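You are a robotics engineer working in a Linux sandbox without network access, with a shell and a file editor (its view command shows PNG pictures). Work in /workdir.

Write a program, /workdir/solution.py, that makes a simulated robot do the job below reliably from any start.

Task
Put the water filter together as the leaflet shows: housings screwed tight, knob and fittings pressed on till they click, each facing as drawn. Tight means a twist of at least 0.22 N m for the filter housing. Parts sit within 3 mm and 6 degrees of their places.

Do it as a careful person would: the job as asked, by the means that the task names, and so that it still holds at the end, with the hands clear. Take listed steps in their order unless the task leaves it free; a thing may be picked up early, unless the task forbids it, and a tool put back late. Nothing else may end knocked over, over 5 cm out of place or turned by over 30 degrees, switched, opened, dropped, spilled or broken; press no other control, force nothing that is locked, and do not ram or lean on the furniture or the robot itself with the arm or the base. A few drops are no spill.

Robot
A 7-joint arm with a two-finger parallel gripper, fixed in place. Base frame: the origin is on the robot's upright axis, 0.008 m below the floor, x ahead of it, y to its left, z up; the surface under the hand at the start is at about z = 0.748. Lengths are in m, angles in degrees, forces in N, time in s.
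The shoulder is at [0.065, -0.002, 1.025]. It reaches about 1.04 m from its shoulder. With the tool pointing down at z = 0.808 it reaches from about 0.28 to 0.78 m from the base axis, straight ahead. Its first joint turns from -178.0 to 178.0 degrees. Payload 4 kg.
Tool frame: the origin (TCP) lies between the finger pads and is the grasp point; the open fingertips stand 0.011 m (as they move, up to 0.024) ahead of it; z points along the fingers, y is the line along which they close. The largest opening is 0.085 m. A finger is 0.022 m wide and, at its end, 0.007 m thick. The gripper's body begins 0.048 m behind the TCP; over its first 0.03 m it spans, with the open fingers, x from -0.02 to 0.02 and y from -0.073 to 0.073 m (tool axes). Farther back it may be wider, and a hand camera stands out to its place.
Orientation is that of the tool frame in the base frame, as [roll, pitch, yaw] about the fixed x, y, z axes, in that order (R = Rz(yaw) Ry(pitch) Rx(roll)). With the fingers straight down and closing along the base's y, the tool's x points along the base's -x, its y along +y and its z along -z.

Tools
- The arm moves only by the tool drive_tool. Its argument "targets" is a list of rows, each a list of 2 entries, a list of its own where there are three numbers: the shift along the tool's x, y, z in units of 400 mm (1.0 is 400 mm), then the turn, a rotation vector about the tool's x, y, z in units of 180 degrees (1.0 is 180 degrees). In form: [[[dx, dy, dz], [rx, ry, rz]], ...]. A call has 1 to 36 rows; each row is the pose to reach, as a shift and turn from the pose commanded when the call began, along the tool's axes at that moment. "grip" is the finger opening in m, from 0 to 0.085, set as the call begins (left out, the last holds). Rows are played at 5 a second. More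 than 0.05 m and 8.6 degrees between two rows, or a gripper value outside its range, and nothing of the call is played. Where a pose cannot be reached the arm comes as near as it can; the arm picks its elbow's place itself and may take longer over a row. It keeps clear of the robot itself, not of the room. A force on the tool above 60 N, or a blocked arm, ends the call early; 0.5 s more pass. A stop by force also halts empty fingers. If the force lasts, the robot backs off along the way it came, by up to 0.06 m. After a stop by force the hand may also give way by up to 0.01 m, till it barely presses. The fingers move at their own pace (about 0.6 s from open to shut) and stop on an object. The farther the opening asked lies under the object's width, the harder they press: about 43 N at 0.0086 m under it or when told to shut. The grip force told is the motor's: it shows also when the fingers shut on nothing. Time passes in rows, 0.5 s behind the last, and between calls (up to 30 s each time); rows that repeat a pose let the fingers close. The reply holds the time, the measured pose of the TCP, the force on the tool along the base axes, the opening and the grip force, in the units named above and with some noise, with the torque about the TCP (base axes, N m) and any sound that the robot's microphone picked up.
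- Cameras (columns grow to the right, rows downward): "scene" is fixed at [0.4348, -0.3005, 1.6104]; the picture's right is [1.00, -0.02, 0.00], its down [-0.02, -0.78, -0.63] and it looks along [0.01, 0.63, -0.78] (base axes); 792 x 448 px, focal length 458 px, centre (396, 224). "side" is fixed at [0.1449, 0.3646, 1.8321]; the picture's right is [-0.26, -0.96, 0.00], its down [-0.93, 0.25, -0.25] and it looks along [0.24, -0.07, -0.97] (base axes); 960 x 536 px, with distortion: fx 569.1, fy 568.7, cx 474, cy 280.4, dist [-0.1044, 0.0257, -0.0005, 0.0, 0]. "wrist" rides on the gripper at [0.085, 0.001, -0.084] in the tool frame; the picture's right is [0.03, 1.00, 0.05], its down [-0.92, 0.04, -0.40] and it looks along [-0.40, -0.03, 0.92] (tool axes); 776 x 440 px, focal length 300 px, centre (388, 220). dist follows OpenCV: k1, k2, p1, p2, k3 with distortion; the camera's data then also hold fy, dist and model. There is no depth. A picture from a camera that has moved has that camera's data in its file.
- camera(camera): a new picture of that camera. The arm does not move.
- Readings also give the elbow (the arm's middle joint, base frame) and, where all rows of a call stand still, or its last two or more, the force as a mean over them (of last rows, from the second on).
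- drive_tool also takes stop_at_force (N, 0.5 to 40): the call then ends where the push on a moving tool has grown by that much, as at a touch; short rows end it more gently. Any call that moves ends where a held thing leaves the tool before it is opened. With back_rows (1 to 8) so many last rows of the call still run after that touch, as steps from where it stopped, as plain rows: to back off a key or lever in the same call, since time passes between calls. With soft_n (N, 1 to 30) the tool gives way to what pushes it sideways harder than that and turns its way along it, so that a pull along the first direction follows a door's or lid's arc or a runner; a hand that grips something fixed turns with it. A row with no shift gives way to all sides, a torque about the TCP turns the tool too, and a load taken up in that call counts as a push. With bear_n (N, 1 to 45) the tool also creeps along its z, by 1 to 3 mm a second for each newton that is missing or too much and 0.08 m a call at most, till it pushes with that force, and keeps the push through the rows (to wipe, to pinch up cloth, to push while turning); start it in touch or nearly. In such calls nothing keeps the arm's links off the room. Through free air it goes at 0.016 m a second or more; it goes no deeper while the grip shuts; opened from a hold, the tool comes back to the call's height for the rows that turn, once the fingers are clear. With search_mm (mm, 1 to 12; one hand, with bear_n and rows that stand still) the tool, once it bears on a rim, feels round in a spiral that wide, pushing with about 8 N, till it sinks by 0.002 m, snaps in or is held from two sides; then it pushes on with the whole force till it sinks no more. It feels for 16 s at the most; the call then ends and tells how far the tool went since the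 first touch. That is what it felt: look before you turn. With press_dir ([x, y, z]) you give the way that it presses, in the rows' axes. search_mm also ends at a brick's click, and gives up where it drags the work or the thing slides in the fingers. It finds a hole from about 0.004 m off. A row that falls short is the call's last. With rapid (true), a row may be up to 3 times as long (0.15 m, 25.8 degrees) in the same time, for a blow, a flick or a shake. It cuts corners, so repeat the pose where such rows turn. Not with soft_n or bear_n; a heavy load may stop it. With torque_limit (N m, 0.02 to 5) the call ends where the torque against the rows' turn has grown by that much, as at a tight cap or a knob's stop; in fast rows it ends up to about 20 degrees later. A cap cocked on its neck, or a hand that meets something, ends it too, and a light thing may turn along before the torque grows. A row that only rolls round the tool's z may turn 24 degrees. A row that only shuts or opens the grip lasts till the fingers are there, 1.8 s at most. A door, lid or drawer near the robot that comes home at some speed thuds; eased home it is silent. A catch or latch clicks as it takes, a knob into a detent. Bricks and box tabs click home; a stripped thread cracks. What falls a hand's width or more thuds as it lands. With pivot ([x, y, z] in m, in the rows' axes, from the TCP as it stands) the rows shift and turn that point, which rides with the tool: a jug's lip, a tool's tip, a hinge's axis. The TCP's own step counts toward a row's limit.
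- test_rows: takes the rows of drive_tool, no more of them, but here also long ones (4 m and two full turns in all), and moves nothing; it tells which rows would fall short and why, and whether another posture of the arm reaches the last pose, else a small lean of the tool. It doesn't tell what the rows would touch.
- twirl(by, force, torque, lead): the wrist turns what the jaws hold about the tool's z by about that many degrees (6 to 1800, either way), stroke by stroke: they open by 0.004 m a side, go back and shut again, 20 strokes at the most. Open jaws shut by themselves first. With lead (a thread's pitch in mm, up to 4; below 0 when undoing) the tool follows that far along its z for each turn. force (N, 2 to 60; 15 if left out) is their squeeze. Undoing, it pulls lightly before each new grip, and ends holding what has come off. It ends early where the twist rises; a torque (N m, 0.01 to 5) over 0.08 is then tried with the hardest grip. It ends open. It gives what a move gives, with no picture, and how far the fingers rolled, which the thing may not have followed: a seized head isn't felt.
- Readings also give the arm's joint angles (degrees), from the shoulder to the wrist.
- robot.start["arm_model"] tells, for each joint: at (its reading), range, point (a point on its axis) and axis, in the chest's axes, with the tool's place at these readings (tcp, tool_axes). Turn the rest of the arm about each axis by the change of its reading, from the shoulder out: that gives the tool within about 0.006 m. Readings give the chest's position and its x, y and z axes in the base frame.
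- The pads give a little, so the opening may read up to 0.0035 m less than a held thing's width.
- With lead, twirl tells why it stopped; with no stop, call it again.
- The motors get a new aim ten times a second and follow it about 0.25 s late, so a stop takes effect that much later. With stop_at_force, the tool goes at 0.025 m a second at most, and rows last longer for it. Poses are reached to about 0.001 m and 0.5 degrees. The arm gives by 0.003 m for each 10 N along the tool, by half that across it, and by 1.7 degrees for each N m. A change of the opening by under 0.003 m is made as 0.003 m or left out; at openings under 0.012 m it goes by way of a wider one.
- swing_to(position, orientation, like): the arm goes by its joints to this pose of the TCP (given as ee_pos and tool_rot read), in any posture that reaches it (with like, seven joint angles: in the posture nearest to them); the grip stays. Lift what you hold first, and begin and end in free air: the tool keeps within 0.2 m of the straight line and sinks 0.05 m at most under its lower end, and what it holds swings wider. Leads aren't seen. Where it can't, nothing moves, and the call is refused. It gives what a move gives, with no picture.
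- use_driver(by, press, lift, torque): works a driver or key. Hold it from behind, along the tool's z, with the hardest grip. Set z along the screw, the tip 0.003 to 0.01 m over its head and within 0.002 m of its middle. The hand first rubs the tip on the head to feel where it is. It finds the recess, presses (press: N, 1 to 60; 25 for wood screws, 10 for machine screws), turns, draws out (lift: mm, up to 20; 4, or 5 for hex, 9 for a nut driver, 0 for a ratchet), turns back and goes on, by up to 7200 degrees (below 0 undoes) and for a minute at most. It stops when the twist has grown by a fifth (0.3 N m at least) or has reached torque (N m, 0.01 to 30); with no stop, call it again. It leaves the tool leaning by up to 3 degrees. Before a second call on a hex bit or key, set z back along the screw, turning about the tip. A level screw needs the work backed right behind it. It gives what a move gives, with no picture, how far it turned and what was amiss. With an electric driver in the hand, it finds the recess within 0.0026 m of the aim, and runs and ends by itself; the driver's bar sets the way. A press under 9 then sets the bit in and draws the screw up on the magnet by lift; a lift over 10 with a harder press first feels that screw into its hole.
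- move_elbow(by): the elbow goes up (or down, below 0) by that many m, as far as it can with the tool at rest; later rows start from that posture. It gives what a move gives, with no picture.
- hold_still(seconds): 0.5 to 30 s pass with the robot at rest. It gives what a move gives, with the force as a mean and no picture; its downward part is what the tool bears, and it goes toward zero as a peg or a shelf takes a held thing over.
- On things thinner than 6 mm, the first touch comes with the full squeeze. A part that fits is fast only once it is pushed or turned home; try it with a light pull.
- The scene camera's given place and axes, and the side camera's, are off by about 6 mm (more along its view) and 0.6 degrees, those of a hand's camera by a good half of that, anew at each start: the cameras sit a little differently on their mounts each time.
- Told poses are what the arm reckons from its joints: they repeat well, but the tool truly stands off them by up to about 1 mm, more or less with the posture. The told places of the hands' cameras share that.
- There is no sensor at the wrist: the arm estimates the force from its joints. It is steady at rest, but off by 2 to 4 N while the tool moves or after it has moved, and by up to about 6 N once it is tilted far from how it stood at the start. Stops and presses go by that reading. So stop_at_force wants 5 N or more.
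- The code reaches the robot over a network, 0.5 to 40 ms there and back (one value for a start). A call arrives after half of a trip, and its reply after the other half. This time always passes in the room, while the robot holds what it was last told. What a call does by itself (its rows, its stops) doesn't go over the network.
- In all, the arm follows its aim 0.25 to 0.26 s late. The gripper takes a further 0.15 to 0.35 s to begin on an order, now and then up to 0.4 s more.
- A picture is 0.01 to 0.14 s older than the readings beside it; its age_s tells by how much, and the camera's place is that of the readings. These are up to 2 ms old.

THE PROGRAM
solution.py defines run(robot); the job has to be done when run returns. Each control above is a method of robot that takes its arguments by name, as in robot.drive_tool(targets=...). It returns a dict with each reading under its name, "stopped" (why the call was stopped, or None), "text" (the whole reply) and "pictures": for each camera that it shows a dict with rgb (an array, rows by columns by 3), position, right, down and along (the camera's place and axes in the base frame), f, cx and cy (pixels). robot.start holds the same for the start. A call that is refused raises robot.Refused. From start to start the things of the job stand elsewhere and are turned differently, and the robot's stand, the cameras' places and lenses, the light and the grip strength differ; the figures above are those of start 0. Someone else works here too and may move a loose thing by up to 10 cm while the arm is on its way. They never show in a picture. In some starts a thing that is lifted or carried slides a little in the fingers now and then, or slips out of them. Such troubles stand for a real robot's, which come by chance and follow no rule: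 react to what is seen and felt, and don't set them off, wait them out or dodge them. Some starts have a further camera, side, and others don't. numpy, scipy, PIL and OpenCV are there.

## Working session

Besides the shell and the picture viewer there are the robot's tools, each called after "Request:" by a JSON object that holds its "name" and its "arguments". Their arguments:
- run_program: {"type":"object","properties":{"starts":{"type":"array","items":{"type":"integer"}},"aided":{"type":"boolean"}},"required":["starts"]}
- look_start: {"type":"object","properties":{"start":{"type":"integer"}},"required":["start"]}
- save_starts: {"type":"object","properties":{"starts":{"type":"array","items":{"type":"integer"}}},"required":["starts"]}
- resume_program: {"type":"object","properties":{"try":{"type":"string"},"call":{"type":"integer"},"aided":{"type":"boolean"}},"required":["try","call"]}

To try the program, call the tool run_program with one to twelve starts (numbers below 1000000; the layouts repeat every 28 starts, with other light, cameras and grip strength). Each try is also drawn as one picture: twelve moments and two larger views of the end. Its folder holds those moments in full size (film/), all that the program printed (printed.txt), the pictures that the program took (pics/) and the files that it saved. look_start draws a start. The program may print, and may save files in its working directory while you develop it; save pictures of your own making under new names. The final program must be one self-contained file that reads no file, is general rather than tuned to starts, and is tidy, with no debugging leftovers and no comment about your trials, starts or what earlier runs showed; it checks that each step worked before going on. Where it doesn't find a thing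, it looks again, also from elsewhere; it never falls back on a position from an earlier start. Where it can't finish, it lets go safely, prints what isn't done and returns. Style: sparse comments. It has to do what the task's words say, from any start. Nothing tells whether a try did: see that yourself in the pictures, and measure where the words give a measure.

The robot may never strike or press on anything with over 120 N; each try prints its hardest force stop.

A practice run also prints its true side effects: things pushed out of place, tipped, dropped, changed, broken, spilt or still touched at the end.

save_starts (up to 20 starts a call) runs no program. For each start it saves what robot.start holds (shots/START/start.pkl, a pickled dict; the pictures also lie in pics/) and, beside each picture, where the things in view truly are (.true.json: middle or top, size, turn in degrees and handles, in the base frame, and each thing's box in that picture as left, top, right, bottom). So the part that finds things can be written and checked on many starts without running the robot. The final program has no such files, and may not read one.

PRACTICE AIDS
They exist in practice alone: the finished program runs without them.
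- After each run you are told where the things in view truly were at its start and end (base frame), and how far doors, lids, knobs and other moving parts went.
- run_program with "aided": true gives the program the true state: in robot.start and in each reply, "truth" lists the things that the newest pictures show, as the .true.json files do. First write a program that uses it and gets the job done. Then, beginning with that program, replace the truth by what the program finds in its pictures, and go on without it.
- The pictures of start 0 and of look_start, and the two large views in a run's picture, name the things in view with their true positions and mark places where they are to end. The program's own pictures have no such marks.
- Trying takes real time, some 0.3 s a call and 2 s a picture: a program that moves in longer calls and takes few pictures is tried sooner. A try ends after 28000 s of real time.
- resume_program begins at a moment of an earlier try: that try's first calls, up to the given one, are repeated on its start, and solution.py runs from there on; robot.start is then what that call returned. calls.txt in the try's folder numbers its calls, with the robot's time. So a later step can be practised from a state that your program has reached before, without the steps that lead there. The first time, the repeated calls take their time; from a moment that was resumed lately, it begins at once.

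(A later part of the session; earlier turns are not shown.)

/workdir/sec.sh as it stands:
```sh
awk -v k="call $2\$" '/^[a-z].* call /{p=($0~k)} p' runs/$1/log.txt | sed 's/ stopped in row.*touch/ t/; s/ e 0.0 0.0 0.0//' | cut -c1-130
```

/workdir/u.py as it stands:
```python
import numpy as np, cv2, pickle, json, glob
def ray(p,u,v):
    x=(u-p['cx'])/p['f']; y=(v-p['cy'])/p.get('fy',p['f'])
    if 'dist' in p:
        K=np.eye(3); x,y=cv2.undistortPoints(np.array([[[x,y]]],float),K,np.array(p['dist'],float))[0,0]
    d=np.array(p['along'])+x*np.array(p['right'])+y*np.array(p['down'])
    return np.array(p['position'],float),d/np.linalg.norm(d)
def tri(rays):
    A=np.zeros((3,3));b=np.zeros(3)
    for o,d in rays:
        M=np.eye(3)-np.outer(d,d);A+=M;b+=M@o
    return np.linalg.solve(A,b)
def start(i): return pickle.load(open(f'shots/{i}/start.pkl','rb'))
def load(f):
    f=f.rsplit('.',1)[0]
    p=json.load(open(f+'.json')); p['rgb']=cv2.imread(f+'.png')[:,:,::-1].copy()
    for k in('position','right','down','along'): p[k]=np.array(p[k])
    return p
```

```bash
cd /workdir && cat src/m_job.py src/x_dbg.py src/c_base.py
```

```text
class Failure(Exception):
    """The job can't go on."""


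class Mishap(Exception):
    """This attempt at a step went wrong."""


class Cell:
    """The arm, its camera and what is known of the things on the table."""

    def __init__(self, robot):
        self.robot = robot
        self.arm = arm = Arm(robot)
        self.mount = np.zeros(6)
        self.first_view = View(robot.start["pictures"]["wrist"], self.mount, (arm.p, arm.R, arm.width))
        self.eye_in_tool = (self.first_view.eye - arm.p) @ arm.R
        self.gaze_in_tool = self.first_view.axes[:, 2] @ arm.R
        self.table = 0.745
        self.base = None
        self.white = np.ones(3)
        self.loose = []
        self.fitted = []    # in the base's frame

    def on_base(self, part):
        return part.carried_to(self.base.p, self.base.R)

    @property
    def mounted(self):
        return [self.on_base(part) for part in self.fitted]

    @property
    def levels(self):
        """The heights of the table, the boards and the base's plate."""
        return self.table + np.array([0, BOARD_TOP, PLATE_TOP]) * self.base.scale / 1000

    def floor_under(self, part):
        return self.levels[self.levels < part.skin[:, 2].min() + 0.004].max(initial=self.table)

    def cloud(self, without=None):
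        return np.vstack([part.skin for part in self.loose + self.mounted if part is not without] + [self.base.p])

    def blocking(self, body, within=0.15):
        """What may stand between the camera and this body."""
        return [part.hull for part in self.loose + self.mounted
                if part is not body and part.kind is not RING and np.linalg.norm(part.p - body.p) < within]

    def look(self):
        arm = self.arm
        return View(self.robot.camera(camera="wrist")["pictures"]["wrist"], self.mount, (arm.p, arm.R, arm.width))

    def look_at(self, target, turn, lean, height):
        """A picture of target with the TCP that high over the table; turn counts from straight outwards."""
        kin = self.arm.kin
        outwards = kin.azimuth(target)
        for tip in (0, 8, 16, 24, 32, 40):
            R = rotvec(heading(outwards - 90) * np.radians(tip)) @ tool_down(outwards + turn, lean)
            gaze, offset = R @ self.gaze_in_tool, R @ self.eye_in_tool
            p = target + gaze * (self.table + height + offset[2] - target[2]) / gaze[2] - offset
            if kin.posture(p, R) is not None:
                self.arm.travel(p, R)
                return self.look()
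        return None

    def find_base(self):
        fixed = [View(picture) for name, picture in self.robot.start["pictures"].items() if name != "wrist"]
        hints = sorted(filter(None, (spot_base(v, self.table) for v in fixed + [self.first_view])), key=lambda f: -f[0])
        places = [hint[1].p for hint in hints] + [heading(a) * 0.58 + UP * self.table for a in (45, 10, 80, -25, 115)]
        for place in places:
            view = self.look_at(place, 140, 0, 0.25)
            found = view and spot_base(view, self.table)
            if not found:
                continue
            middle = found[1].world([0, -15, 35])
            views = [view] + [self.look_at(middle, *pose) for pose in
                              ((150, 20, 0.2), (70, -10, 0.18), (-10, 0, 0.18), (-90, 15, 0.19), (-150, -12, 0.18))]
            base, quality = calibrate([v for v in views if v], found[1], self.mount)
            log('base', base.p.round(4), round(bearing(base.R[:, 0]), 2), round(base.scale, 4), round(quality, 2), (self.mount * 1000).round(1))
            if quality > 0.6:
                self.base, self.table, self.white = base, base.p[2], plate_colour([v for v in views if v], base)
                return
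            self.mount[:] = 0
        raise Failure("the filter base wasn't found")

    def track_base(self, views, pivot, spread, carried, search=False):
        """Keeps the base's place up to date; says whether it was seen."""
        def fit(guess):
            hiding = [part.carried_to(guess.p, guess.R).hull for part in self.fitted if part.kind is not RING] + carried
            return fit_edges(lambda x: guess.turned(rot_z(x[2]), guess.world(pivot), [x[0], x[1], 0]), spread, views,
                             (5, 3, 2, 1.5), hiding)

        base = Part(BASE, self.base.p, self.base.R, self.base.scale)
        fits = [fit(base)]
        if search and fits[0][1] < 0.7:
            poses = [(rot_z(turn) @ base.R, self.table) for turn in range(-45, 46, 3)]
            fits += [fit(guess) for _, guess in Finder(views, self.white, base.scale).find(BASE, poses, base.p, 0.14, tries=5)[:3]]
        seen, quality = max(fits, key=lambda each: each[1])
        log('   base', views[0].tag, (1000 * (seen.world(pivot) - base.world(pivot)))[:2].round(1), round(bearing(seen.R[:, 0]) - bearing(base.R[:, 0]), 1), round(quality, 2), self.arm.q[[2, 6]])
        if quality > 0.5:
            self.base = self.base.at(seen.p, seen.R)
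        return quality > 0.5

    def scan(self, centre, twist=0):
        views = [self.look_at(centre, turn + twist, lean, 0.27) for turn, lean in ((-90, -5), (0, -18), (80, -5), (140, 0))]
        return Finder([view for view in views if view], self.white, self.base.scale)

    def survey(self, centres, kinds, radius=0.24, twist=0, strays=False):
        """Looks round these places for the parts that are still to be found."""
        finders = [(self.scan(centre, twist), centre) for centre in centres]
        for kind in SEARCH_ORDER:
            wanted = kinds.count(kind) - sum(part.kind is kind for part in self.loose)
            if wanted <= 0:
                continue
            poses = standing_poses(kind, self.base.world(UP * (BOARD_TOP + kind.rest))[2])
            taken = [(part.p, part.radius + 0.003) for part in self.loose + self.mounted]
            if strays:
                poses += [pose for z in self.levels for pose in standing_poses(kind, z) + lying_poses(kind, z, self.base.scale)]
                taken += [(port, 0.018) for port in self.base.world(PORTS)]
            else:
                taken += [(self.base.world([x, 0, 0]), 0.09) for x in (-85, 0, 85)]
            hits = [(*hit, finder) for finder, centre in finders for hit in finder.find(kind, poses, centre, radius, taken)]
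            hits = [(*finder.refine(part, self.blocking(part)), finder)
                    for _, part, finder in sorted(hits, key=lambda hit: -hit[0])[:wanted + 3]]
            log(' ', kind.name, [round(hit[0], 2) for hit in hits])
            for score, part, finder in sorted(hits, key=lambda hit: -hit[0]):
                apart = all(np.linalg.norm(part.p - other.p) > max(0.02, 0.8 * (part.radius + other.radius)) for other in self.loose)
                if wanted and score > 0.12 and apart:
                    part = part.spun(180) if kind is GAUGE and not dial_in_front(part, finder.views) else part
                    self.loose.append(along_rails(part, finder) if kind is RING else part)
                    log('    ', show(part))
                    wanted -= 1

import pickle, time
_N = [0]
np.set_printoptions(suppress=True, legacy='1.25')
def log(*a):
    with open('log.txt', 'a') as f: print(*a, file=f)
def say(a, tag=''):
    r = a.reply
    skip = ('t:', 'ee_pos', 'tool_rot', 'force:', 'torque:', 'grip_width', 'finger_force', 'joint angles', 'elbow', 'chest', 'joints allow', 'mean force')
    extra = [l.replace('the force on the tool changed by as much as was asked','touch').split('; the commanded')[0][:150] for l in r['text'].split('\n') if not l.startswith(skip)]
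    log(tag, 'e', *((a.p - a.aim_p) * 1000).round(1), 'F', *r['force'], 'w', round(r['grip_width'] * 1000, 1), r['finger_force'], *extra)
def rel(a, b):
    return '%.1f,%.1f,%.1f/%.1f,%.1f,%.1f' % (*((a.p - b.p) * 1000), *Rotation.from_matrix(a.R @ b.R.T).as_rotvec(degrees=True))
def show(p):
    return '(%.0f,%.0f,%.1f y%d t%.1f)' % (*(p.p * 1000), bearing(p.R[:, 0]), np.degrees(np.arccos(min(1, p.R[2, 2]))))
def tru(c, part):
    n = {'white cartridge': 'white se', 'black cartridge': 'black ca', 'orange cartridge': 'orange c'}.get(part.kind.name, part.kind.name[:8])
    l = [t for t in _T[0] if t['name'][:8] == n]
    if l:
        t = min(l, key=lambda t: np.linalg.norm(np.array(t['centre'][:2]) - part.p[:2]))
        log('   truth', c.base.local(np.array(t['centre'])).round(1)[:2], 'yaw', round(wrap(t['yaw'] - bearing(c.base.R[:, 0])), 1), 'tilt', t['tilt'], ((np.array(t['foot_top_z']) - c.table) * 1000 / c.base.scale).round(1))
_T = [[]]; _C = [0]
def calls(job):
    with open('state%d.pkl' % _C[0], 'wb') as f:
        pack = lambda l: [(p.kind.name, p.p, p.R) for p in l]; c = job.cell
        pickle.dump(dict(mount=c.mount, base=(c.base.p, c.base.R, c.base.scale), white=c.white, loose=pack(c.loose), fitted=pack(c.fitted), todo=[STEPS.index(s) for s in job.todo]), f)
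    return _C[0]
class Counting:
    def __init__(s, robot):
        s.r = robot; s.start = dict(robot.start); s.Refused = robot.Refused
        if 'START' in globals():
            import base64; s.start = pickle.loads(base64.b64decode(START)); s.start['pictures']['wrist']['rgb'] = np.zeros((440, 776, 3), np.uint8)
    def __getattr__(s, name):
        def call(**k):
            _C[0] += 1; out = getattr(s.r, name)(**k); _T[0] = out.get('truth') or _T[0]
            for l in out['text'].split('\n'):
                if 'heard' in l and 'snap' not in l: log('  HEARD', l, _C[0])
            return out
        return call
_run = run
def run(robot):
    r = Counting(robot)
    with open('start.pkl', 'wb') as f: pickle.dump(dict(r.start, pictures={'wrist': {k: v for k, v in r.start['pictures']['wrist'].items() if k != 'rgb'}}), f)
    _run(r)
_look = Cell.look
def look(self):
    v = _look(self); _N[0] += 1
    with open('hands.pkl', 'ab') as f: pickle.dump((v.hand, self.mount.copy(), self.base and (self.base.p, self.base.R, self.base.scale)), f)
    v.tag = _N[0]
    return v
Cell.look = look
def restore(job, blob):
    import base64
    s = pickle.loads(base64.b64decode(blob)); c = job.cell; K = {k.name: k for k in SEARCH_ORDER}
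    c.mount[:] = s['mount']; c.base = Body(PORT_SHAPES + SOCKET_SHAPES, *s['base']); c.table = c.base.p[2]; c.white = s['white']
    c.loose, c.fitted = ([Part(K[n], p, R, c.base.scale) for n, p, R in s[k]] for k in ('loose', 'fitted'))
    job.todo = job.todo[-s['todo']:] if isinstance(s['todo'], int) else [STEPS[i] for i in s['todo']]; a = job.arm; a.note(job.robot.hold_still(seconds=0.5)); a.aim_p, a.aim_R = a.p, a.R
def keep(tag, p):
    with open('keep.pkl', 'ab') as f: pickle.dump((tag, _N[0], p.kind.name, p.p, p.R), f)


# The base's axes: x runs from IN to OUT, y from the ports to the sockets, z up from its underside.
PLATE_TOP, PORT_TOP, SOCKET_TOP = 28.0, 44.3, 41.6
PORTS = np.array([[-110.0, -40, 0], [-41, -40, 0], [41, -40, 0], [110, -40, 0]])
SOCKETS = np.array([[-82.0, 29, 0], [0, 29, 0], [82, 29, 0]])
PORT_SHAPES = [rod(at + UP * PLATE_TOP, at + UP * PORT_TOP, radius, "sab", radius - 5.5)
               for at, radius in zip(PORTS, (10.2, 9.15, 12.0, 11.15))]
SOCKET_SHAPES = [rod(at + UP * PLATE_TOP, at + UP * SOCKET_TOP, 22.85, "sah", 19.07) for at in SOCKETS]
PLATE_POINTS = [(x, y, PLATE_TOP - 1) for x in range(-135, 136, 10) for y in (-67, -45, -22, 0, 22, 45, 67)]
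FINGER_EDGES = [rod(np.multiply(a, [1, side, 1]), np.multiply(b, [1, side, 1]), 0) for side in (1, -1) for a, b in (
    ((-11.1, 42.55, -18), (-11.1, 42.55, 7)), ((-8, 42.33, 11), (8, 42.33, 11)), ((11, 44.3, 7.95), (11, 48.3, 7.95)),
    ((11, 48.9, 3), (11, 48.9, 8)), ((11, 44.5, -26.05), (11, 48, -26.05)), ((11, 43.95, -24), (11, 43.95, 6)))]


def blue_spots(view):
    red, _, blue = cv2.split(cv2.GaussianBlur(view.rgb, (0, 0), 0.8))
    mask = ((blue - red) / (blue + red + 20) > 0.27) & (view.clear > 0)
    mask = cv2.morphologyEx(mask.astype(np.uint8), cv2.MORPH_CLOSE, np.ones((3, 3), np.uint8))
    contours = cv2.findContours(mask, cv2.RETR_EXTERNAL, cv2.CHAIN_APPROX_SIMPLE)[0]
    moments = [cv2.moments(cv2.convexHull(c)) for c in contours]
    moments = sorted((m for m in moments if m["m00"] > 10), key=lambda m: -m["m00"])[:30]
    return np.array([[m["m10"] / m["m00"], m["m01"] / m["m00"]] for m in moments]).reshape(-1, 2)


def spot_base(view, table):
    """A row of blue ports beside a pale plate: (merit, rough base, port numbers, their pixels) or None."""
    pixels = blue_spots(view)
    spots = view.on_plane(pixels, table + 0.038)
    plate = np.array([[x, y, PLATE_TOP] for x in (-120, -41, 41, 120) for y in (-15, 10, 35, 55)])
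    best = None
    for i, j in np.ndindex(len(spots), len(spots)):
        for m, n in ((0, 3), (0, 2), (1, 3)):
            scale = 1000 * np.linalg.norm(spots[j] - spots[i]) / (PORTS[n, 0] - PORTS[m, 0])
            if not 0.82 < scale < 1.25:
                continue
            R = rot_z(bearing(spots[j] - spots[i]))
            base = Body(PORT_SHAPES + SOCKET_SHAPES, spots[i] - UP * 0.038 - R @ PORTS[m] * scale / 1000, R, scale)
            gaps = np.linalg.norm((base.world(PORTS)[:, None] - spots)[..., :2], axis=-1)
            ports = np.flatnonzero(gaps.min(1) < 0.009)
            if len(ports) < 3:
                continue
            at = view.project(base.world(plate))
            colours = sample(view.rgb, at)[sample(view.clear, at) > 0.5]
            pale = colours.min(1) / np.percentile(view.rgb[::8, ::8].min(2), 97)
            if len(pale) >= 6 and np.median(pale) > 0.55:
                merit = len(ports) + 5 * np.minimum(pale, 1.1).mean() - 50 * gaps.min(1)[ports].sum()
                if best is None or merit > best[0]:
                    best = merit, base, ports, pixels[gaps.argmin(1)[ports]]
    return best


def calibrate(views, base, mount):
    """Fits the base's pose and size together with the hand camera's true seat on its bracket."""
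    def builder(start, seat):
        def build(x):
            mount[:] = seat + x[5:11]
            return Body(start.shape, start.p + x[:3], rot_z(x[3]) @ start.R, start.scale + x[4])
        return build

    sightings = [(view, found) for view in views if (found := spot_base(view, base.p[2]))
                 and np.linalg.norm(found[1].p - base.p) < 0.05]
    if len(sightings) < 3:
        return base, 0.0
    spread = np.array([0.03, 0.03, 0.03, 10, 0.1] + [0.004] * 3 + [0.007] * 3)
    rough = builder(base, np.zeros(6))

    def residuals(y):
        centres = rough(y * spread).world(PORTS + UP * 37)
        return np.concatenate([(v.project(centres[found[2]]) - found[3]).ravel() / 2 for v, found in sightings] + [y / 2])

    base = rough(least_squares(residuals, np.zeros(11), loss="soft_l1").x * spread)
    base, _ = fit_edges(builder(base, mount.copy()), spread, views, reaches=(6, 4, 2.5))
    fine = builder(base, mount.copy())

    def with_fingers(x):
        return [fine(x)] * len(views) + [Body(FINGER_EDGES, np.zeros(3), rot_z(x[11]), 1.0)]

    bodies, quality = fit_edges(with_fingers, [*spread, 0.3], views + [in_hand(views)], (5, 3, 2, 1.5),
                                emphasis=[1] * len(views) + [1.5])
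    return bodies[0], quality
```

```bash
cd /workdir && cat src/a_arm.py
```

```text
from copy import copy
from dataclasses import dataclass
from functools import cached_property

import cv2
import numpy as np
from scipy import ndimage
from scipy.optimize import differential_evolution, least_squares
from scipy.spatial.transform import Rotation

UP = np.array([0.0, 0.0, 1.0])


def rotvec(v):
    return cv2.Rodrigues(np.asarray(v, float))[0]


def rot_z(deg):
    return rotvec(UP * np.radians(deg))


def heading(deg):
    return rot_z(deg)[:, 0]


def bearing(v):
    return float(np.degrees(np.arctan2(v[1], v[0])))


def wrap(deg, period=360.0):
    return (deg + period / 2) % period - period / 2


def unit(v):
    return v / np.linalg.norm(v, axis=-1, keepdims=True)


def angle_between(A, B):
    return np.degrees(Rotation.from_matrix(A.T @ B).magnitude())


def tool_down(yaw, lean=0.0):
    """Fingers down, camera towards yaw; lean tips the wrist over to the camera's side."""
    return rot_z(yaw) @ rotvec([0, np.radians(lean), 0]) @ np.diag([1.0, -1.0, -1.0])


class Kinematics:
    def __init__(self, start):
        model = start["arm_model"]
        chest = np.array(start["chest position"])
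        self.zero = np.array(model["at"])
        self.limits = np.array(model["range"])
        self.points = np.array(model["point"]) + chest
        self.axes = unit(np.array(model["axis"]))
        self.tcp = np.array(model["tcp"]) + chest
        self.rot = Rotation.from_euler("xyz", start["tool_rot"], degrees=True).as_matrix()

    def azimuth(self, p):
        return bearing(np.asarray(p)[:2] - self.points[0, :2])

    def forward(self, q):
        R, t, axes, points = np.eye(3), np.zeros(3), [], []
        for axis, point, angle in zip(self.axes, self.points, np.radians(q - self.zero)):
            axes.append(R @ axis)
            points.append(R @ point + t)
            step = rotvec(axis * angle)
            t = t + R @ (point - step @ point)
            R = R @ step
        p = R @ self.tcp + t
        jacobian = np.vstack([np.cross(axes, p - np.array(points)).T, np.array(axes).T])
        return p, R @ self.rot, jacobian

    def inverse(self, p, R, swivel):
        """Joint angles with the elbow up and the third joint at swivel, or None."""
        az = self.azimuth(p)
        q = np.array([az, 40, swivel, 70, -0.7 * swivel, 70, wrap(bearing(R[:, 1]) + 90 - az)], float)
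        free = [0, 1, 3, 4, 5, 6]
        for _ in range(40):
            at, rot, jacobian = self.forward(q)
            error = np.r_[p - at, Rotation.from_matrix(R @ rot.T).as_rotvec()]
            if np.abs(error).max() < 1e-4:
                q[6] = wrap(q[6])
                return q
            J = jacobian[:, free]
            step = np.degrees(np.linalg.solve(J.T @ J + 1e-5 * np.eye(6), J.T @ error))
            q[free] += step * min(1.0, 25 / np.abs(step).max())
            q[3] = max(q[3], 1.0)
        return None

    def posture(self, p, R, margin=12.0):
        """The most upright posture that keeps clear of the joints' ends, or None."""
        margins = np.array([5, 5, 5, 6, 5, 3, margin])
        for swivel in (0, 12, -12, 24, -24, 36, -36, 50, -50, 65, -65):
            q = self.inverse(np.asarray(p, float), R, swivel)
            if q is None and swivel == 0:
                break
            if q is not None and (q > self.limits[:, 0] + margins).all() and (q < self.limits[:, 1] - margins).all():
                return q
        return None

    def within_reach(self, p, R, pivot):
        """The pose, tipped about pivot towards the robot as far as it takes to reach it."""
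        for tip in range(0, 45, 4):
            turn = rotvec(heading(self.azimuth(p) - 90) * np.radians(tip))
            pose = pivot + turn @ (p - pivot), turn @ R
            if self.posture(*pose) is not None:
                return pose
        return p, R


class Arm:
    def __init__(self, robot):
        self.robot = robot
        self.kin = Kinematics(robot.start)
        self.clicks = 0
        self.note(robot.start)
        self.settle()

    def note(self, reply):
        self.reply = reply
        self.p = np.array(reply["ee_pos"])
        self.R = Rotation.from_euler("xyz", reply["tool_rot"], degrees=True).as_matrix()
        self.q = np.array(reply["joint angles"])
        self.force = np.array(reply["force"])
        self.twist = reply["torque"][2]
        self.width = reply["grip_width"]
        self.clicks += any("snap" in line or "click" in line for line in reply["text"].splitlines() if "heard" in line)
        return reply

    def settle(self):
        """Counts further moves from where the tool is, which takes out the error that it stands with."""
        self.aim_p, self.aim_R = self.p, self.R

    def play(self, poses, **options):
        rows = [[(self.aim_R.T @ (p - self.aim_p) / 0.4).tolist(),
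                 (Rotation.from_matrix(self.aim_R.T @ R).as_rotvec() / np.pi).tolist()] for p, R in poses]
        reply = self.note(self.robot.drive_tool(targets=rows, **options))
        cut_short = reply["stopped"] or "out of reach" in reply["text"]
        self.aim_p, self.aim_R = (self.p, self.R) if cut_short else poses[-1]
        return not cut_short

    def follow(self, poses, **options):
        return all(self.play(poses[k:k + 36], **options) for k in range(0, len(poses), 36))

    def line(self, p, R=None, step=0.03, dwell=0, **options):
        p0, R0 = self.aim_p, self.aim_R
        spin = Rotation.from_matrix(R0.T @ (R0 if R is None else R)).as_rotvec()
        n = int(max(np.linalg.norm(p - p0) / step, np.degrees(np.linalg.norm(spin)) / 8)) + 1
        poses = [(p0 + (p - p0) * k / n, R0 @ rotvec(spin * k / n)) for k in range(1, n + 1)]
        return self.follow(poses + poses[-1:] * dwell, **options)

    def wrist_turn(self, p, R):
        return wrap(bearing(R[:, 1]) + 90 - self.kin.azimuth(p))

    def arc(self, p, R, **options):
        """Goes round the robot's axis to a pose, the way that keeps the wrist off its joint's end."""
        hub = self.kin.points[0] * [1, 1, 0]
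        ends, leans = [], []
        for at, rot in ((self.aim_p, self.aim_R), (p, R)):
            azimuth, turn = self.kin.azimuth(at), self.wrist_turn(at, rot)
            ends.append(np.array([azimuth, np.linalg.norm((at - hub)[:2]), at[2], turn]))
            leans.append(Rotation.from_matrix(rot_z(-azimuth) @ rot @ tool_down(turn).T).as_rotvec())

        def pose(t):
            azimuth, radius, z, turn = ends[0] + (ends[1] - ends[0]) * t
            lean = rotvec(leans[0] + (leans[1] - leans[0]) * t)
            return hub + heading(azimuth) * radius + UP * z, rot_z(azimuth) @ lean @ tool_down(turn)

        fine = [pose(t) for t in np.linspace(0, 1, 21)]
        pace = max(max(np.linalg.norm(b[0] - a[0]) / 0.035, angle_between(a[1], b[1]) / 8) for a, b in zip(fine, fine[1:]))
        return self.follow([pose(t) for t in np.linspace(0, 1, int(20 * pace) + 2)[1:]] + [(p, R)], **options)

    def swing(self, p, R, q):
        euler = Rotation.from_matrix(R).as_euler("xyz", degrees=True)
        try:
            self.note(self.robot.swing_to(position=p.tolist(), orientation=euler.tolist(), like=q.tolist()))
        except self.robot.Refused:
            log('refused', p, q)
            return False
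        self.aim_p, self.aim_R = (self.p, self.R) if self.reply["stopped"] else (p, R)
        return not self.reply["stopped"]

    def travel(self, p, R, **options):
        """A move through free air. Near the wrist's end the elbow has to be swung out, and back afterwards."""
        def eased(at, rot, side):
            return rot @ rot_z(wrap(self.wrist_turn(at, rot) - side * 150))

        if abs(self.q[2]) > 15 or abs(self.wrist_turn(self.aim_p, self.aim_R)) > 163:
            near_end = abs(self.wrist_turn(self.aim_p, self.aim_R)) > 150
            home = eased(self.aim_p, self.aim_R, np.sign(self.q[6])) if near_end else self.aim_R
            q = self.kin.posture(self.aim_p, home)
            if q is None or not self.swing(self.aim_p, home, q):
                self.line(self.aim_p, home)
        q = self.kin.posture(p, R)
        if q is None:
            return False
        if q[2] == 0 and abs(self.wrist_turn(p, R)) <= 163:
            return self.arc(p, R, **options)
        return self.arc(p, eased(p, R, np.sign(q[6])), **options) and (self.swing(p, R, q) or self.line(p, R))

    def grip(self, width):
        self.play([(self.aim_p, self.aim_R)], grip=float(np.clip(width, 0, 0.085)))
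```

```bash
cd /workdir && cat src/b_vision.py | head -150; cat dev.py | head -70; cat m.py
```

```text
GAMMA = 1.7


def fingertip_reach(width):
    """How far the fingertips stand ahead of the TCP at this opening."""
    return float(np.interp(width, [0, 0.02, 0.04, 0.06, 0.085], [0.0243, 0.0238, 0.0218, 0.0182, 0.011]))


def box_corners(x, y, z):
    return np.array([[i, j, k] for i in x for j in y for k in z], float)


def finger_boxes(width):
    tip, half = fingertip_reach(width), width / 2
    boxes = [box_corners((-0.0125, 0.0125), (half - 0.001, half + 0.009), (tip - 0.04, tip + 0.001)),
             box_corners((-0.0125, 0.0125), (half, half + 0.02), (tip - 0.04, tip - 0.012)),
             box_corners((-0.021, 0.021), (0, half + 0.05), (-0.06, tip - 0.04))]
    return boxes + [box * [1, -1, 1] for box in boxes]


class View:
    """A picture with its camera. mount is the shared correction (shift, turn) in the camera's axes."""

    def __init__(self, picture, mount=None, hand=None):
        self.rgb = picture["rgb"].astype(np.float32)
        self.told_eye = np.array(picture["position"], float)
        u, _, vt = np.linalg.svd(np.array([picture[k] for k in ("right", "down", "along")]).T)
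        self.told_axes = u @ vt
        self.focal = np.array([picture["f"], picture.get("fy", picture["f"])])
        self.centre = np.array([picture["cx"], picture["cy"]]) - 0.5
        self.dist = np.array(picture.get("dist", np.zeros(5)), float)
        self.mount = np.zeros(6) if mount is None else mount
        self.hand = hand

    @property
    def eye(self):
        return self.told_eye + self.told_axes @ self.mount[:3]

    @property
    def axes(self):
        return self.told_axes @ rotvec(self.mount[3:])

    def project(self, points):
        local = (points - self.eye) @ self.axes
        flat = local[..., :2] / np.maximum(local[..., 2:], 1e-3)
        if self.dist.any():
            r2 = np.minimum((flat ** 2).sum(-1, keepdims=True), 2.0)
            flat = flat * (1 + self.dist[0] * r2 + self.dist[1] * r2 ** 2)
        return flat * self.focal + self.centre

    def rays(self, pixels):
        flat = (np.asarray(pixels, float) - self.centre) / self.focal
        if self.dist.any():
            flat = cv2.undistortPoints(flat.reshape(-1, 1, 2), np.eye(3), self.dist).reshape(flat.shape)
        return unit(np.concatenate([flat, np.ones_like(flat[..., :1])], -1) @ self.axes.T)

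    def on_plane(self, pixels, z):
        rays = self.rays(pixels)
        return self.eye + rays * (z - self.eye[2]) / np.minimum(rays[..., 2:], -1e-3)

    @cached_property
    def clear(self):
        """1 where the picture isn't covered by the fingers."""
        mask = np.zeros(self.rgb.shape[:2], np.uint8)
        mask[3:-3, 3:-3] = 1
        if self.hand:
            p, R, width = self.hand
            for box in finger_boxes(width):
                cv2.fillConvexPoly(mask, cv2.convexHull(self.project(p + box @ R.T).astype(np.int32)), 0)
        return cv2.erode(mask, np.ones((3, 3), np.uint8)).astype(np.float32)

    @cached_property
    def light(self):
        return (self.rgb / 255) ** GAMMA

    @cached_property
    def tint(self):
        """Colour without brightness, in which shading makes no edges."""
        smooth = cv2.GaussianBlur(self.rgb, (0, 0), 0.7) + 8
        return smooth / smooth.sum(2, keepdims=True)


def in_hand(views):
    """The mean of these pictures, as seen from the tool's frame."""
    axes = np.mean([v.hand[1].T @ v.told_axes for v in views], 0)
    picture = dict(zip(("right", "down", "along"), axes.T), f=views[0].focal[0],
                   cx=views[0].centre[0] + 0.5, cy=views[0].centre[1] + 0.5,
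                   position=np.mean([(v.told_eye - v.hand[0]) @ v.hand[1] for v in views], 0),
                   rgb=255 * np.mean([v.light for v in views], 0) ** (1 / GAMMA))
    return View(picture, views[0].mount)


def sample(image, pixels):
    flat = pixels.reshape(-1, 2).astype(np.float32)
    padded = np.vstack([flat, np.zeros((1024 - len(flat) % 1024, 2), np.float32)]).reshape(-1, 1024, 2)
    values = cv2.remap(image, padded, None, cv2.INTER_LINEAR)
    return values.reshape(-1, *image.shape[2:])[:len(flat)].reshape(pixels.shape[:-1] + image.shape[2:])


def rod(a, b, radius, edges="s", bore=0.0, end_radius=None):
    """A round solid from a to b in mm. edges: s sides, a and b the ends' rims, h the bore's rim at b."""
    a, b = (np.array([0, 0, e] if np.isscalar(e) else e, float) for e in (a, b))
    return a, b, radius, radius if end_radius is None else end_radius, bore, edges


class Body:
    """A shape made of rods, with its place and size."""

    by_tint = False

    def __init__(self, shape, p, R, scale):
        self.shape, self.p, self.R, self.scale = shape, np.array(p, float), R, scale

    def at(self, p, R):
        moved = copy(self)
        moved.p, moved.R = np.array(p, float), R
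        return moved

    def turned(self, turn, pivot, shift=0.0):
        return self.at(pivot + turn @ (self.p - pivot) + shift, turn @ self.R)

    def spun(self, deg):
        return self.at(self.p, self.R @ rot_z(deg))

    def seen_from(self, p, R):
        return self.at((self.p - p) @ R, R.T @ self.R)

    def carried_to(self, p, R):
        return self.at(p + R @ self.p, R @ self.R)

    def world(self, local):
        return self.p + np.asarray(local) * (self.scale / 1000) @ self.R.T

    def local(self, world):
        return (world - self.p) @ self.R * (1000 / self.scale)

    def contains(self, world, margin):
        points = self.local(world)
        inside = np.zeros(points.shape[:-1], bool)
        for a, b, ra, rb, bore, _ in self.shape:
            length = np.linalg.norm(b - a)
            along = (points - a) @ (b - a) / length
            off = np.sqrt(np.maximum(((points - a) ** 2).sum(-1) - along ** 2, 0))
            radius = ra + (rb - ra) * np.clip(along / length, 0, 1)
            inside |= ((along > -margin) & (along < length + margin) & (off < radius + margin)
                       & (off >= (bore - margin if bore else 0)))
        return inside

import glob,json,pickle,time,sys
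for _f in sorted(glob.glob('/workdir/src/[a-w]_*.py')): exec(compile(open(_f).read(),_f,'exec'))
import u
np.set_printoptions(suppress=True,linewidth=170)
def wviews(run,mount=None,width=0.085):
    fs=sorted(glob.glob(f'/workdir/runs/{run}*/pics/*wrist.png')); out=[]
    st=int(fs[0].split('start')[1].split('/')[0]); s=u.start(st)
    v0=View(s['pictures']['wrist']); R0=Rotation.from_euler('xyz',s['tool_rot'],degrees=True).as_matrix()
    for f in fs:
        v=View(u.load(f),mount); R=v.told_axes@v0.told_axes.T@R0
        v.hand=(v.told_eye-R@R0.T@(v0.told_eye-s['ee_pos']),R,width); out.append(v)
    return out
def draw(views,bodies,size=380,cols=4,others=(),out='v/z.png',pad=10,centre=None,dots=True):
    ims=[]
    for k,v in enumerate(views):
        bs=bodies[k] if isinstance(bodies[0],list) else bodies
        px=np.vstack([v.project(b.world(b.outline(v,others)[0])) for b in bs]); ok=sample(v.clear,px)>0.99
        q=px[(px[:,0]>0)&(px[:,0]<v.rgb.shape[1])&(px[:,1]>0)&(px[:,1]<v.rgb.shape[0])]
        if len(q)==0: q=px
        lo,hi=q.min(0)-pad,q.max(0)+pad; s=size/(hi-lo).max(); c=(lo+hi)/2
        M=np.array([[-s,0,size/2+s*c[0]],[0,-s,size/2+s*c[1]]])
        im=cv2.warpAffine((255*(v.rgb[:,:,::-1]/255)**0.8).astype(np.uint8),M,(size,size),flags=cv2.INTER_CUBIC)
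        if dots:
            for p,o in zip(px@M[:,:2].T+M[:,2],ok):
                if abs(p).max()<2000: cv2.circle(im,tuple((p*16).astype(int).tolist()),12,(0,255,0) if o else (255,0,255),-1,cv2.LINE_AA,4)
        cv2.putText(im,str(getattr(v,'tag',k)),(3,14),0,0.45,(0,255,255),1); ims.append(im)
    cols=min(cols,len(ims))
    while len(ims)%cols: ims.append(ims[0]*0)
    cv2.imwrite(out,np.vstack([np.hstack(ims[k:k+cols]) for k in range(0,len(ims),cols)]))
def attach(shape,pts):
    idx=np.full(len(pts),-1); T=np.zeros(len(pts)); H=np.zeros(len(pts),bool); N=np.zeros((len(pts),3))
    for k,(a,b,ra,rb,bore,e) in enumerate(shape):
        if not e: continue
        t=(pts-a)@(b-a)/((b-a)@(b-a)); d=pts-a-t[:,None]*(b-a); off=np.linalg.norm(d,axis=1)
        for h,r in ((0,ra+(rb-ra)*t),(1,bore)):
            m=(abs(off-r)<1e-4)&(t>-1e-6)&(t<1+1e-6)&(idx<0)
            idx[m]=k;T[m]=t[m];H[m]=h;N[m]=d[m]/(off[m,None]+1e-9)
    assert (idx>=0).all()
    def f(shape):
        A=np.array([r[0] for r in shape])[idx];B=np.array([r[1] for r in shape])[idx];R=np.array([r[2:5] for r in shape])[idx]
        return A+(B-A)*T[:,None]+N*np.where(H,R[:,2],R[:,0]+(R[:,1]-R[:,0])*T)[:,None]
    return f
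def bundle(make,g,views,mount,free,reaches,fit_mount=True,per_view=0,others=()):
    """g: dict of params; free: dict name->sigma"""
    names=list(free); sig=np.array([free[n] for n in names]); g0=dict(g); m0=mount.copy()
    ms=np.array([.004]*3+[.007]*3)*(1 if fit_mount else 1e-6); eyes=[v.told_eye.copy() for v in views]
    x=np.zeros(len(names)+6+(3*len(views) if per_view else 0))
    def setup(y):
        for n,s,k in zip(names,sig,y): g[n]=g0[n]+s*k
        mount[:]=m0+y[len(names):len(names)+6]*ms
        if per_view:
            for v,e,d in zip(views,eyes,y[len(names)+6:].reshape(-1,3)): v.told_eye=e+d*per_view
        return make(g)
    for reach in reaches:
        b=setup(x); M=[match_edges(v,b,reach,others) for v in views]; w=np.concatenate([m[3] for m in M]); F=[attach(b.shape,m[0]) for m in M]
        def res(y):
            b=setup(y); e=np.concatenate([edge_errors(v,b,(f(b.shape),)+m[1:]) for v,m,f in zip(views,M,F)]); s=.25*reach
            return np.r_[np.sign(e)*s*np.sqrt(np.log1p((e/s)**2))*w,y]
        x=least_squares(res,x,method='lm',xtol=1e-4,ftol=1e-4).x
    b=setup(x)
    print('med',[np.median(np.abs(edge_errors(v,b,(f(b.shape),)+m[1:]))).round(2).item() for v,m,f in zip(views,M,F)])
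    if per_view: print('shift',(x[len(names)+6:].reshape(-1,3)*per_view*1000).round(2).tolist())
    print({n:round(float(g[n]),2) for n in names},'mount',(mount[:3]*1000).round(2),np.degrees(mount[3:]).round(2))
    return b
def log(*a): pass
def rviews(run):
    d=sorted(glob.glob(f'/workdir/runs/{run}'))[0]; H=[]
    with open(d+'/hands.pkl','rb') as f:
        while 1:
            try: H.append(pickle.load(f))
import sys,cv2,glob,numpy as np
# m.py dir scale cols x0 y0 x1 y1 idx...   (pictures turned upright)
d=sys.argv[1]; s=float(sys.argv[2]); cols=int(sys.argv[3]); x0,y0,x1,y1=map(int,sys.argv[4:8])
fs=sorted(glob.glob(f'runs/{d}*/pics/*wrist.png'))
ims=[]
for i in sys.argv[8:]:
    im=cv2.imread(fs[int(i)])[y0:y1,x0:x1][::-1,::-1]
    im=cv2.resize(im,None,fx=s,fy=s,interpolation=cv2.INTER_CUBIC if s>=1 else cv2.INTER_AREA); cv2.putText(im,i,(5,20),0,0.6,(0,255,255),1); ims.append(im)
while len(ims)%cols: ims.append(ims[0]*0)
cv2.imwrite('v/z.png',np.vstack([np.hstack(ims[k:k+cols]) for k in range(0,len(ims),cols)]))
```

```bash
cd /workdir && sh sec.sh 019_start106 109 | head -70; echo; sh sec.sh 019_start93 164
```

```text
sealing ring 175.2 call 109
   plan 4.88 (0, 0, -8, -16) (106,832,753.7 y137 t0.3)
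   look 31 -0.4,1.1,-0.1/-0.1,0.1,0.0 0.97
   look 32 -0.3,-0.1,-0.5/-0.1,-0.2,0.0 0.9
   grip e -1.5 0.5 1.6 F -0.9 1.8 3.1 w 3.0 36.8
it was held back F 1.8 1.8 1.2 w 0.0 33.8 stopped in row 4: the held thing left the tool
lost F 1.8 1.8 1.2 w 0.0 33.8 stopped in row 4: the held thing left the tool
  MISHAP it slipped from the fingers 122
  sealing ring [0.57, 0.01]
     (122,838,752.0 y-1 t15.5)
   plan 5.97 (10, 0, -8, -28) (122,838,752.0 y137 t15.5)
   look 37 0.3,-0.1,0.2/0.0,0.0,-0.0 0.95
   look 38 -0.8,0.1,-0.2/0.3,0.3,-0.1 0.86
   grip e 0.2 -0.6 -0.1 F 1.0 2.1 0.6 w 0.0 33.5
  MISHAP the grip missed it 141
  sealing ring [0.54, 0.06]
     (140,829,749.9 y0 t7.9)
   plan 2.18 (10, 0, 0, -16) (140,829,749.9 y137 t7.9)
   look 43 -0.2,0.3,0.1/0.1,0.2,0.0 0.99
   look 44 -0.7,-0.1,-0.9/0.1,0.2,0.0 0.92
   grip e 0.3 -0.3 0.8 F 1.3 1.4 3.5 w 0.0 34.0
  MISHAP the grip missed it 162
  sealing ring [0.52, 0.02, -0.01]
     (140,830,749.9 y0 t8.1)
   plan 2.09 (0, 0, 0, -22) (140,830,749.9 y137 t8.1)
   look 49 -0.3,0.6,0.1/-0.1,0.1,0.0 0.98
   look 50 -0.4,-0.4,-1.0/0.4,0.1,-0.0 0.92
the fingers met something F 1.5 1.5 2.9 w 15.2 0.4 t
  MISHAP the fingers met something 181
  sealing ring [0.54, 0.01, -0.0]
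     (140,830,749.9 y0 t8.1)
   plan 2.09 (0, 0, 0, -22) (140,830,749.9 y137 t8.1)
   look 55 -0.3,-0.0,0.0/0.1,0.2,-0.0 0.97
   look 56 -0.8,0.2,-1.2/0.1,0.1,-0.0 0.94
the fingers met something F 1.6 0.1 1.9 w 14.8 0.7 t
  MISHAP the fingers met something 200
  sealing ring [0.54, 0.02, -0.0]
     (140,830,749.7 y0 t8.2)
   plan 2.09 (0, 0, 0, -22) (140,830,749.7 y137 t8.2)
   look 61 -0.0,0.5,0.1/0.2,-0.2,-0.0 0.97
   look 62 -0.9,-0.1,-0.2/0.4,0.1,-0.0 0.95
   grip e 0.5 -0.3 -0.3 F 2.0 2.2 0.4 w 0.0 34.3
  MISHAP the grip missed it 221

core tube 256.7 call 164
   plan 1.09 (90, 0, -8, 0) (114,738,756.0 y0 t0.1)
   look 45 -0.1,0.4,-0.1/-0.0,-0.1,-0.0 0.82
   look 46 -0.2,-0.1,0.3/0.0,0.1,0.0 0.86
   grip e 0.0 0.2 -0.4 F -0.8 0.4 1.8 w 15.1 49.5
  HEARD heard: thud 175
it was held back F -0.8 1.4 0.2 w 0.0 40.3 heard: thud stopped in row 6: the held thing left the tool
lost F -0.8 1.4 0.2 w 0.0 40.3 heard: thud stopped in row 6: the held thing left the tool
  MISHAP it slipped from the fingers 177
  core tube [0.3, 0.31, 0.17, 0.14]
     (109,720,763.0 y3 t91.0)
```

```bash
cd /workdir && sed -n 70,120p dev.py; cat t19.py | head -30; ls runs/019_start106 | head -30; python m.py 019_start106 1.6 3 250 100 530 400 30 31 36 37 60 61
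```

```text
            try: H.append(pickle.load(f))
            except EOFError: break
    fs=sorted(glob.glob(d+'/pics/*wrist.png'),key=lambda f:int(f.split('/')[-1].split('_')[0]))[-len(H):]; mount=H[-1][1].copy()
    class Lazy(list):
        def __getitem__(s,k):
            if isinstance(k,slice): return [s[i] for i in range(*k.indices(len(H)+1)) if i]
            v=View(u.load(fs[k-1]),mount,H[k-1][0]); v.tag=k; return v
        def __len__(s): return len(H)+1
    return Lazy(),Body(PORT_SHAPES+SOCKET_SHAPES,*H[-1][2]),mount
TN={'white cartridge':'white se','black cartridge':'black ca','orange cartridge':'orange c'}
def terr(part,T):
    n=TN.get(part.kind.name,part.kind.name[:8]); c=[t for t in T if t['name'][:8]==n]
    if not c: return '(%.3f,%.3f,%d)'%(*part.p[:2],bearing(part.R[:,0]))
    p=part.world([-12.5,0,0]) if part.kind is ELBOW else part.p
    t=min(c,key=lambda t:np.linalg.norm((p-t['centre'])[:2]))
    return '%d'%(np.linalg.norm((p-t['centre'])[:2])*1000)+('/%d'%wrap(bearing(part.R[:,0])-t['yaw']) if part.kind.grip_yaws else '')
def rel(a, b):
    return '%.1f,%.1f,%.1f/%.1f,%.1f,%.1f' % (*((a.p - b.p) * 1000), *Rotation.from_matrix(a.R @ b.R.T).as_rotvec(degrees=True))
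def kept(run):
    out=[]
    with open(glob.glob(f'/workdir/runs/{run}')[0]+'/keep.pkl','rb') as f:
        while 1:
            try: out.append(pickle.load(f))
            except EOFError: return out
def shape_fit(shape,g,free,items,reaches=(4,3,2,1.5),spread=(1e-3,3e-4,2e-4,.005,.015,.005)):
    """items: (view, part, others); every item has its own small pose error"""
    names=list(free); sig=np.array([free[n] for n in names]); g0=dict(g); n=len(names); x=np.zeros(n+6*len(items))
    def setup(y):
        for k,s,d in zip(names,sig,y): g[k]=g0[k]+s*d
        out=[]
        for (v,p,o),d in zip(items,y[n:].reshape(-1,6)*spread):
            b=p.turned(rotvec(d[3:]),p.grip_point,d[:3]); b.shape=shape(g); out.append(b)
        return out
    for reach in reaches:
        B=setup(x); M=[match_edges(v,b,reach,o) for (v,p,o),b in zip(items,B)]; w=np.concatenate([m[3] for m in M]); F=[attach(b.shape,m[0]) for b,m in zip(B,M)]
        def err(y): return [edge_errors(it[0],b,(f(b.shape),)+m[1:]) for it,b,m,f in zip(items,setup(y),M,F)]
        def res(y):
            e=np.concatenate(err(y))/(.25*reach); return np.r_[np.sign(e)*np.sqrt(np.log1p(e**2))*w*.6,y]
        x=least_squares(res,x,method='lm',xtol=1e-4,ftol=1e-4).x
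    print({k:round(float(g[k]),2) for k in names},[float(((abs(e)<.8)&(m[3]>.2)).mean().round(2)) for e,m in zip(err(x),M)])
    print((x[n:].reshape(-1,6)*spread*[1e3,1e3,1e3,57,57,57])[:,[0,2,4]].round(1).tolist())
    return setup(x)
from dev import *
RUN={r:rviews(r) for r in ('017_start0','017_start2','017_start3','017_start5')}
def sec(run,name):
    out=[];on=False
    for l in open(f'runs/{run}/log.txt'):
        if ' call ' in l and l[0]!=' ': on=l.startswith(name); out+=[[l]] if on else []
        elif on: out[-1].append(l.split())
    return out
def tags(s,k): return [int(l[1]) for l in s[1:] if l[0]==k]
K={k.name:k for k in SEARCH_ORDER}
def got(run,tag,n):
    return [Part(K[x[2]],x[3],x[4],RUN[run][1].scale) for x in kept(run) if x[0]==tag and x[1]==n][0]
def hand(v):
    iv=in_hand([v]); iv.tag=v.tag; return iv
vs=[];bs=[]
if __name__=='__main__':
  items=[]
  for run in ('017_start0','017_start3','017_start5'):
    V,B,m=RUN[run]; s=sec(run,'knob')[0]; lk=tags(s,'look'); bt=tags(s,'base')
    items+=[(hand(V[bt[1]]),got(run,'held',lk[-1]),[Fingers(V[bt[1]].hand[2])]),(V[lk[-1]],got(run,'part',lk[-1]),[])]
    g=tags(sec(run,'pressure')[0],'base')[1]
    seat=Part(KNOB,B.world(PORTS[2]+UP*56.5),B.R,B.scale)
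    items+=[(V[bt[-1]],seat,[]),(V[g],seat,[])]
  g=dict(f=0,h=16,t=19,r=12.6,rt=11)
  for it in items: it[1].kind
  Bs=shape_fit(lambda g:[rod(g['f'],g['h'],g['r'],'sa'),rod(g['h'],g['t'],g['r'],'b',end_radius=g['rt'])],g,dict(f=1,h=2,t=2,r=.4,rt=1),items,spread=(7e-4,7e-4,3e-4,.01,.01,.01))
  for i in (0,1,3,4,8,11): vs.append(items[i][0]); bs.append([Bs[i]])
  items=[]
  for run in RUN:
    V,B,m=RUN[run]
calls.txt
film
film.png
hands.pkl
keep.pkl
log.txt
pics
printed.txt
solution.py
start.pkl
state109.pkl
state37.pkl
state59.pkl
```

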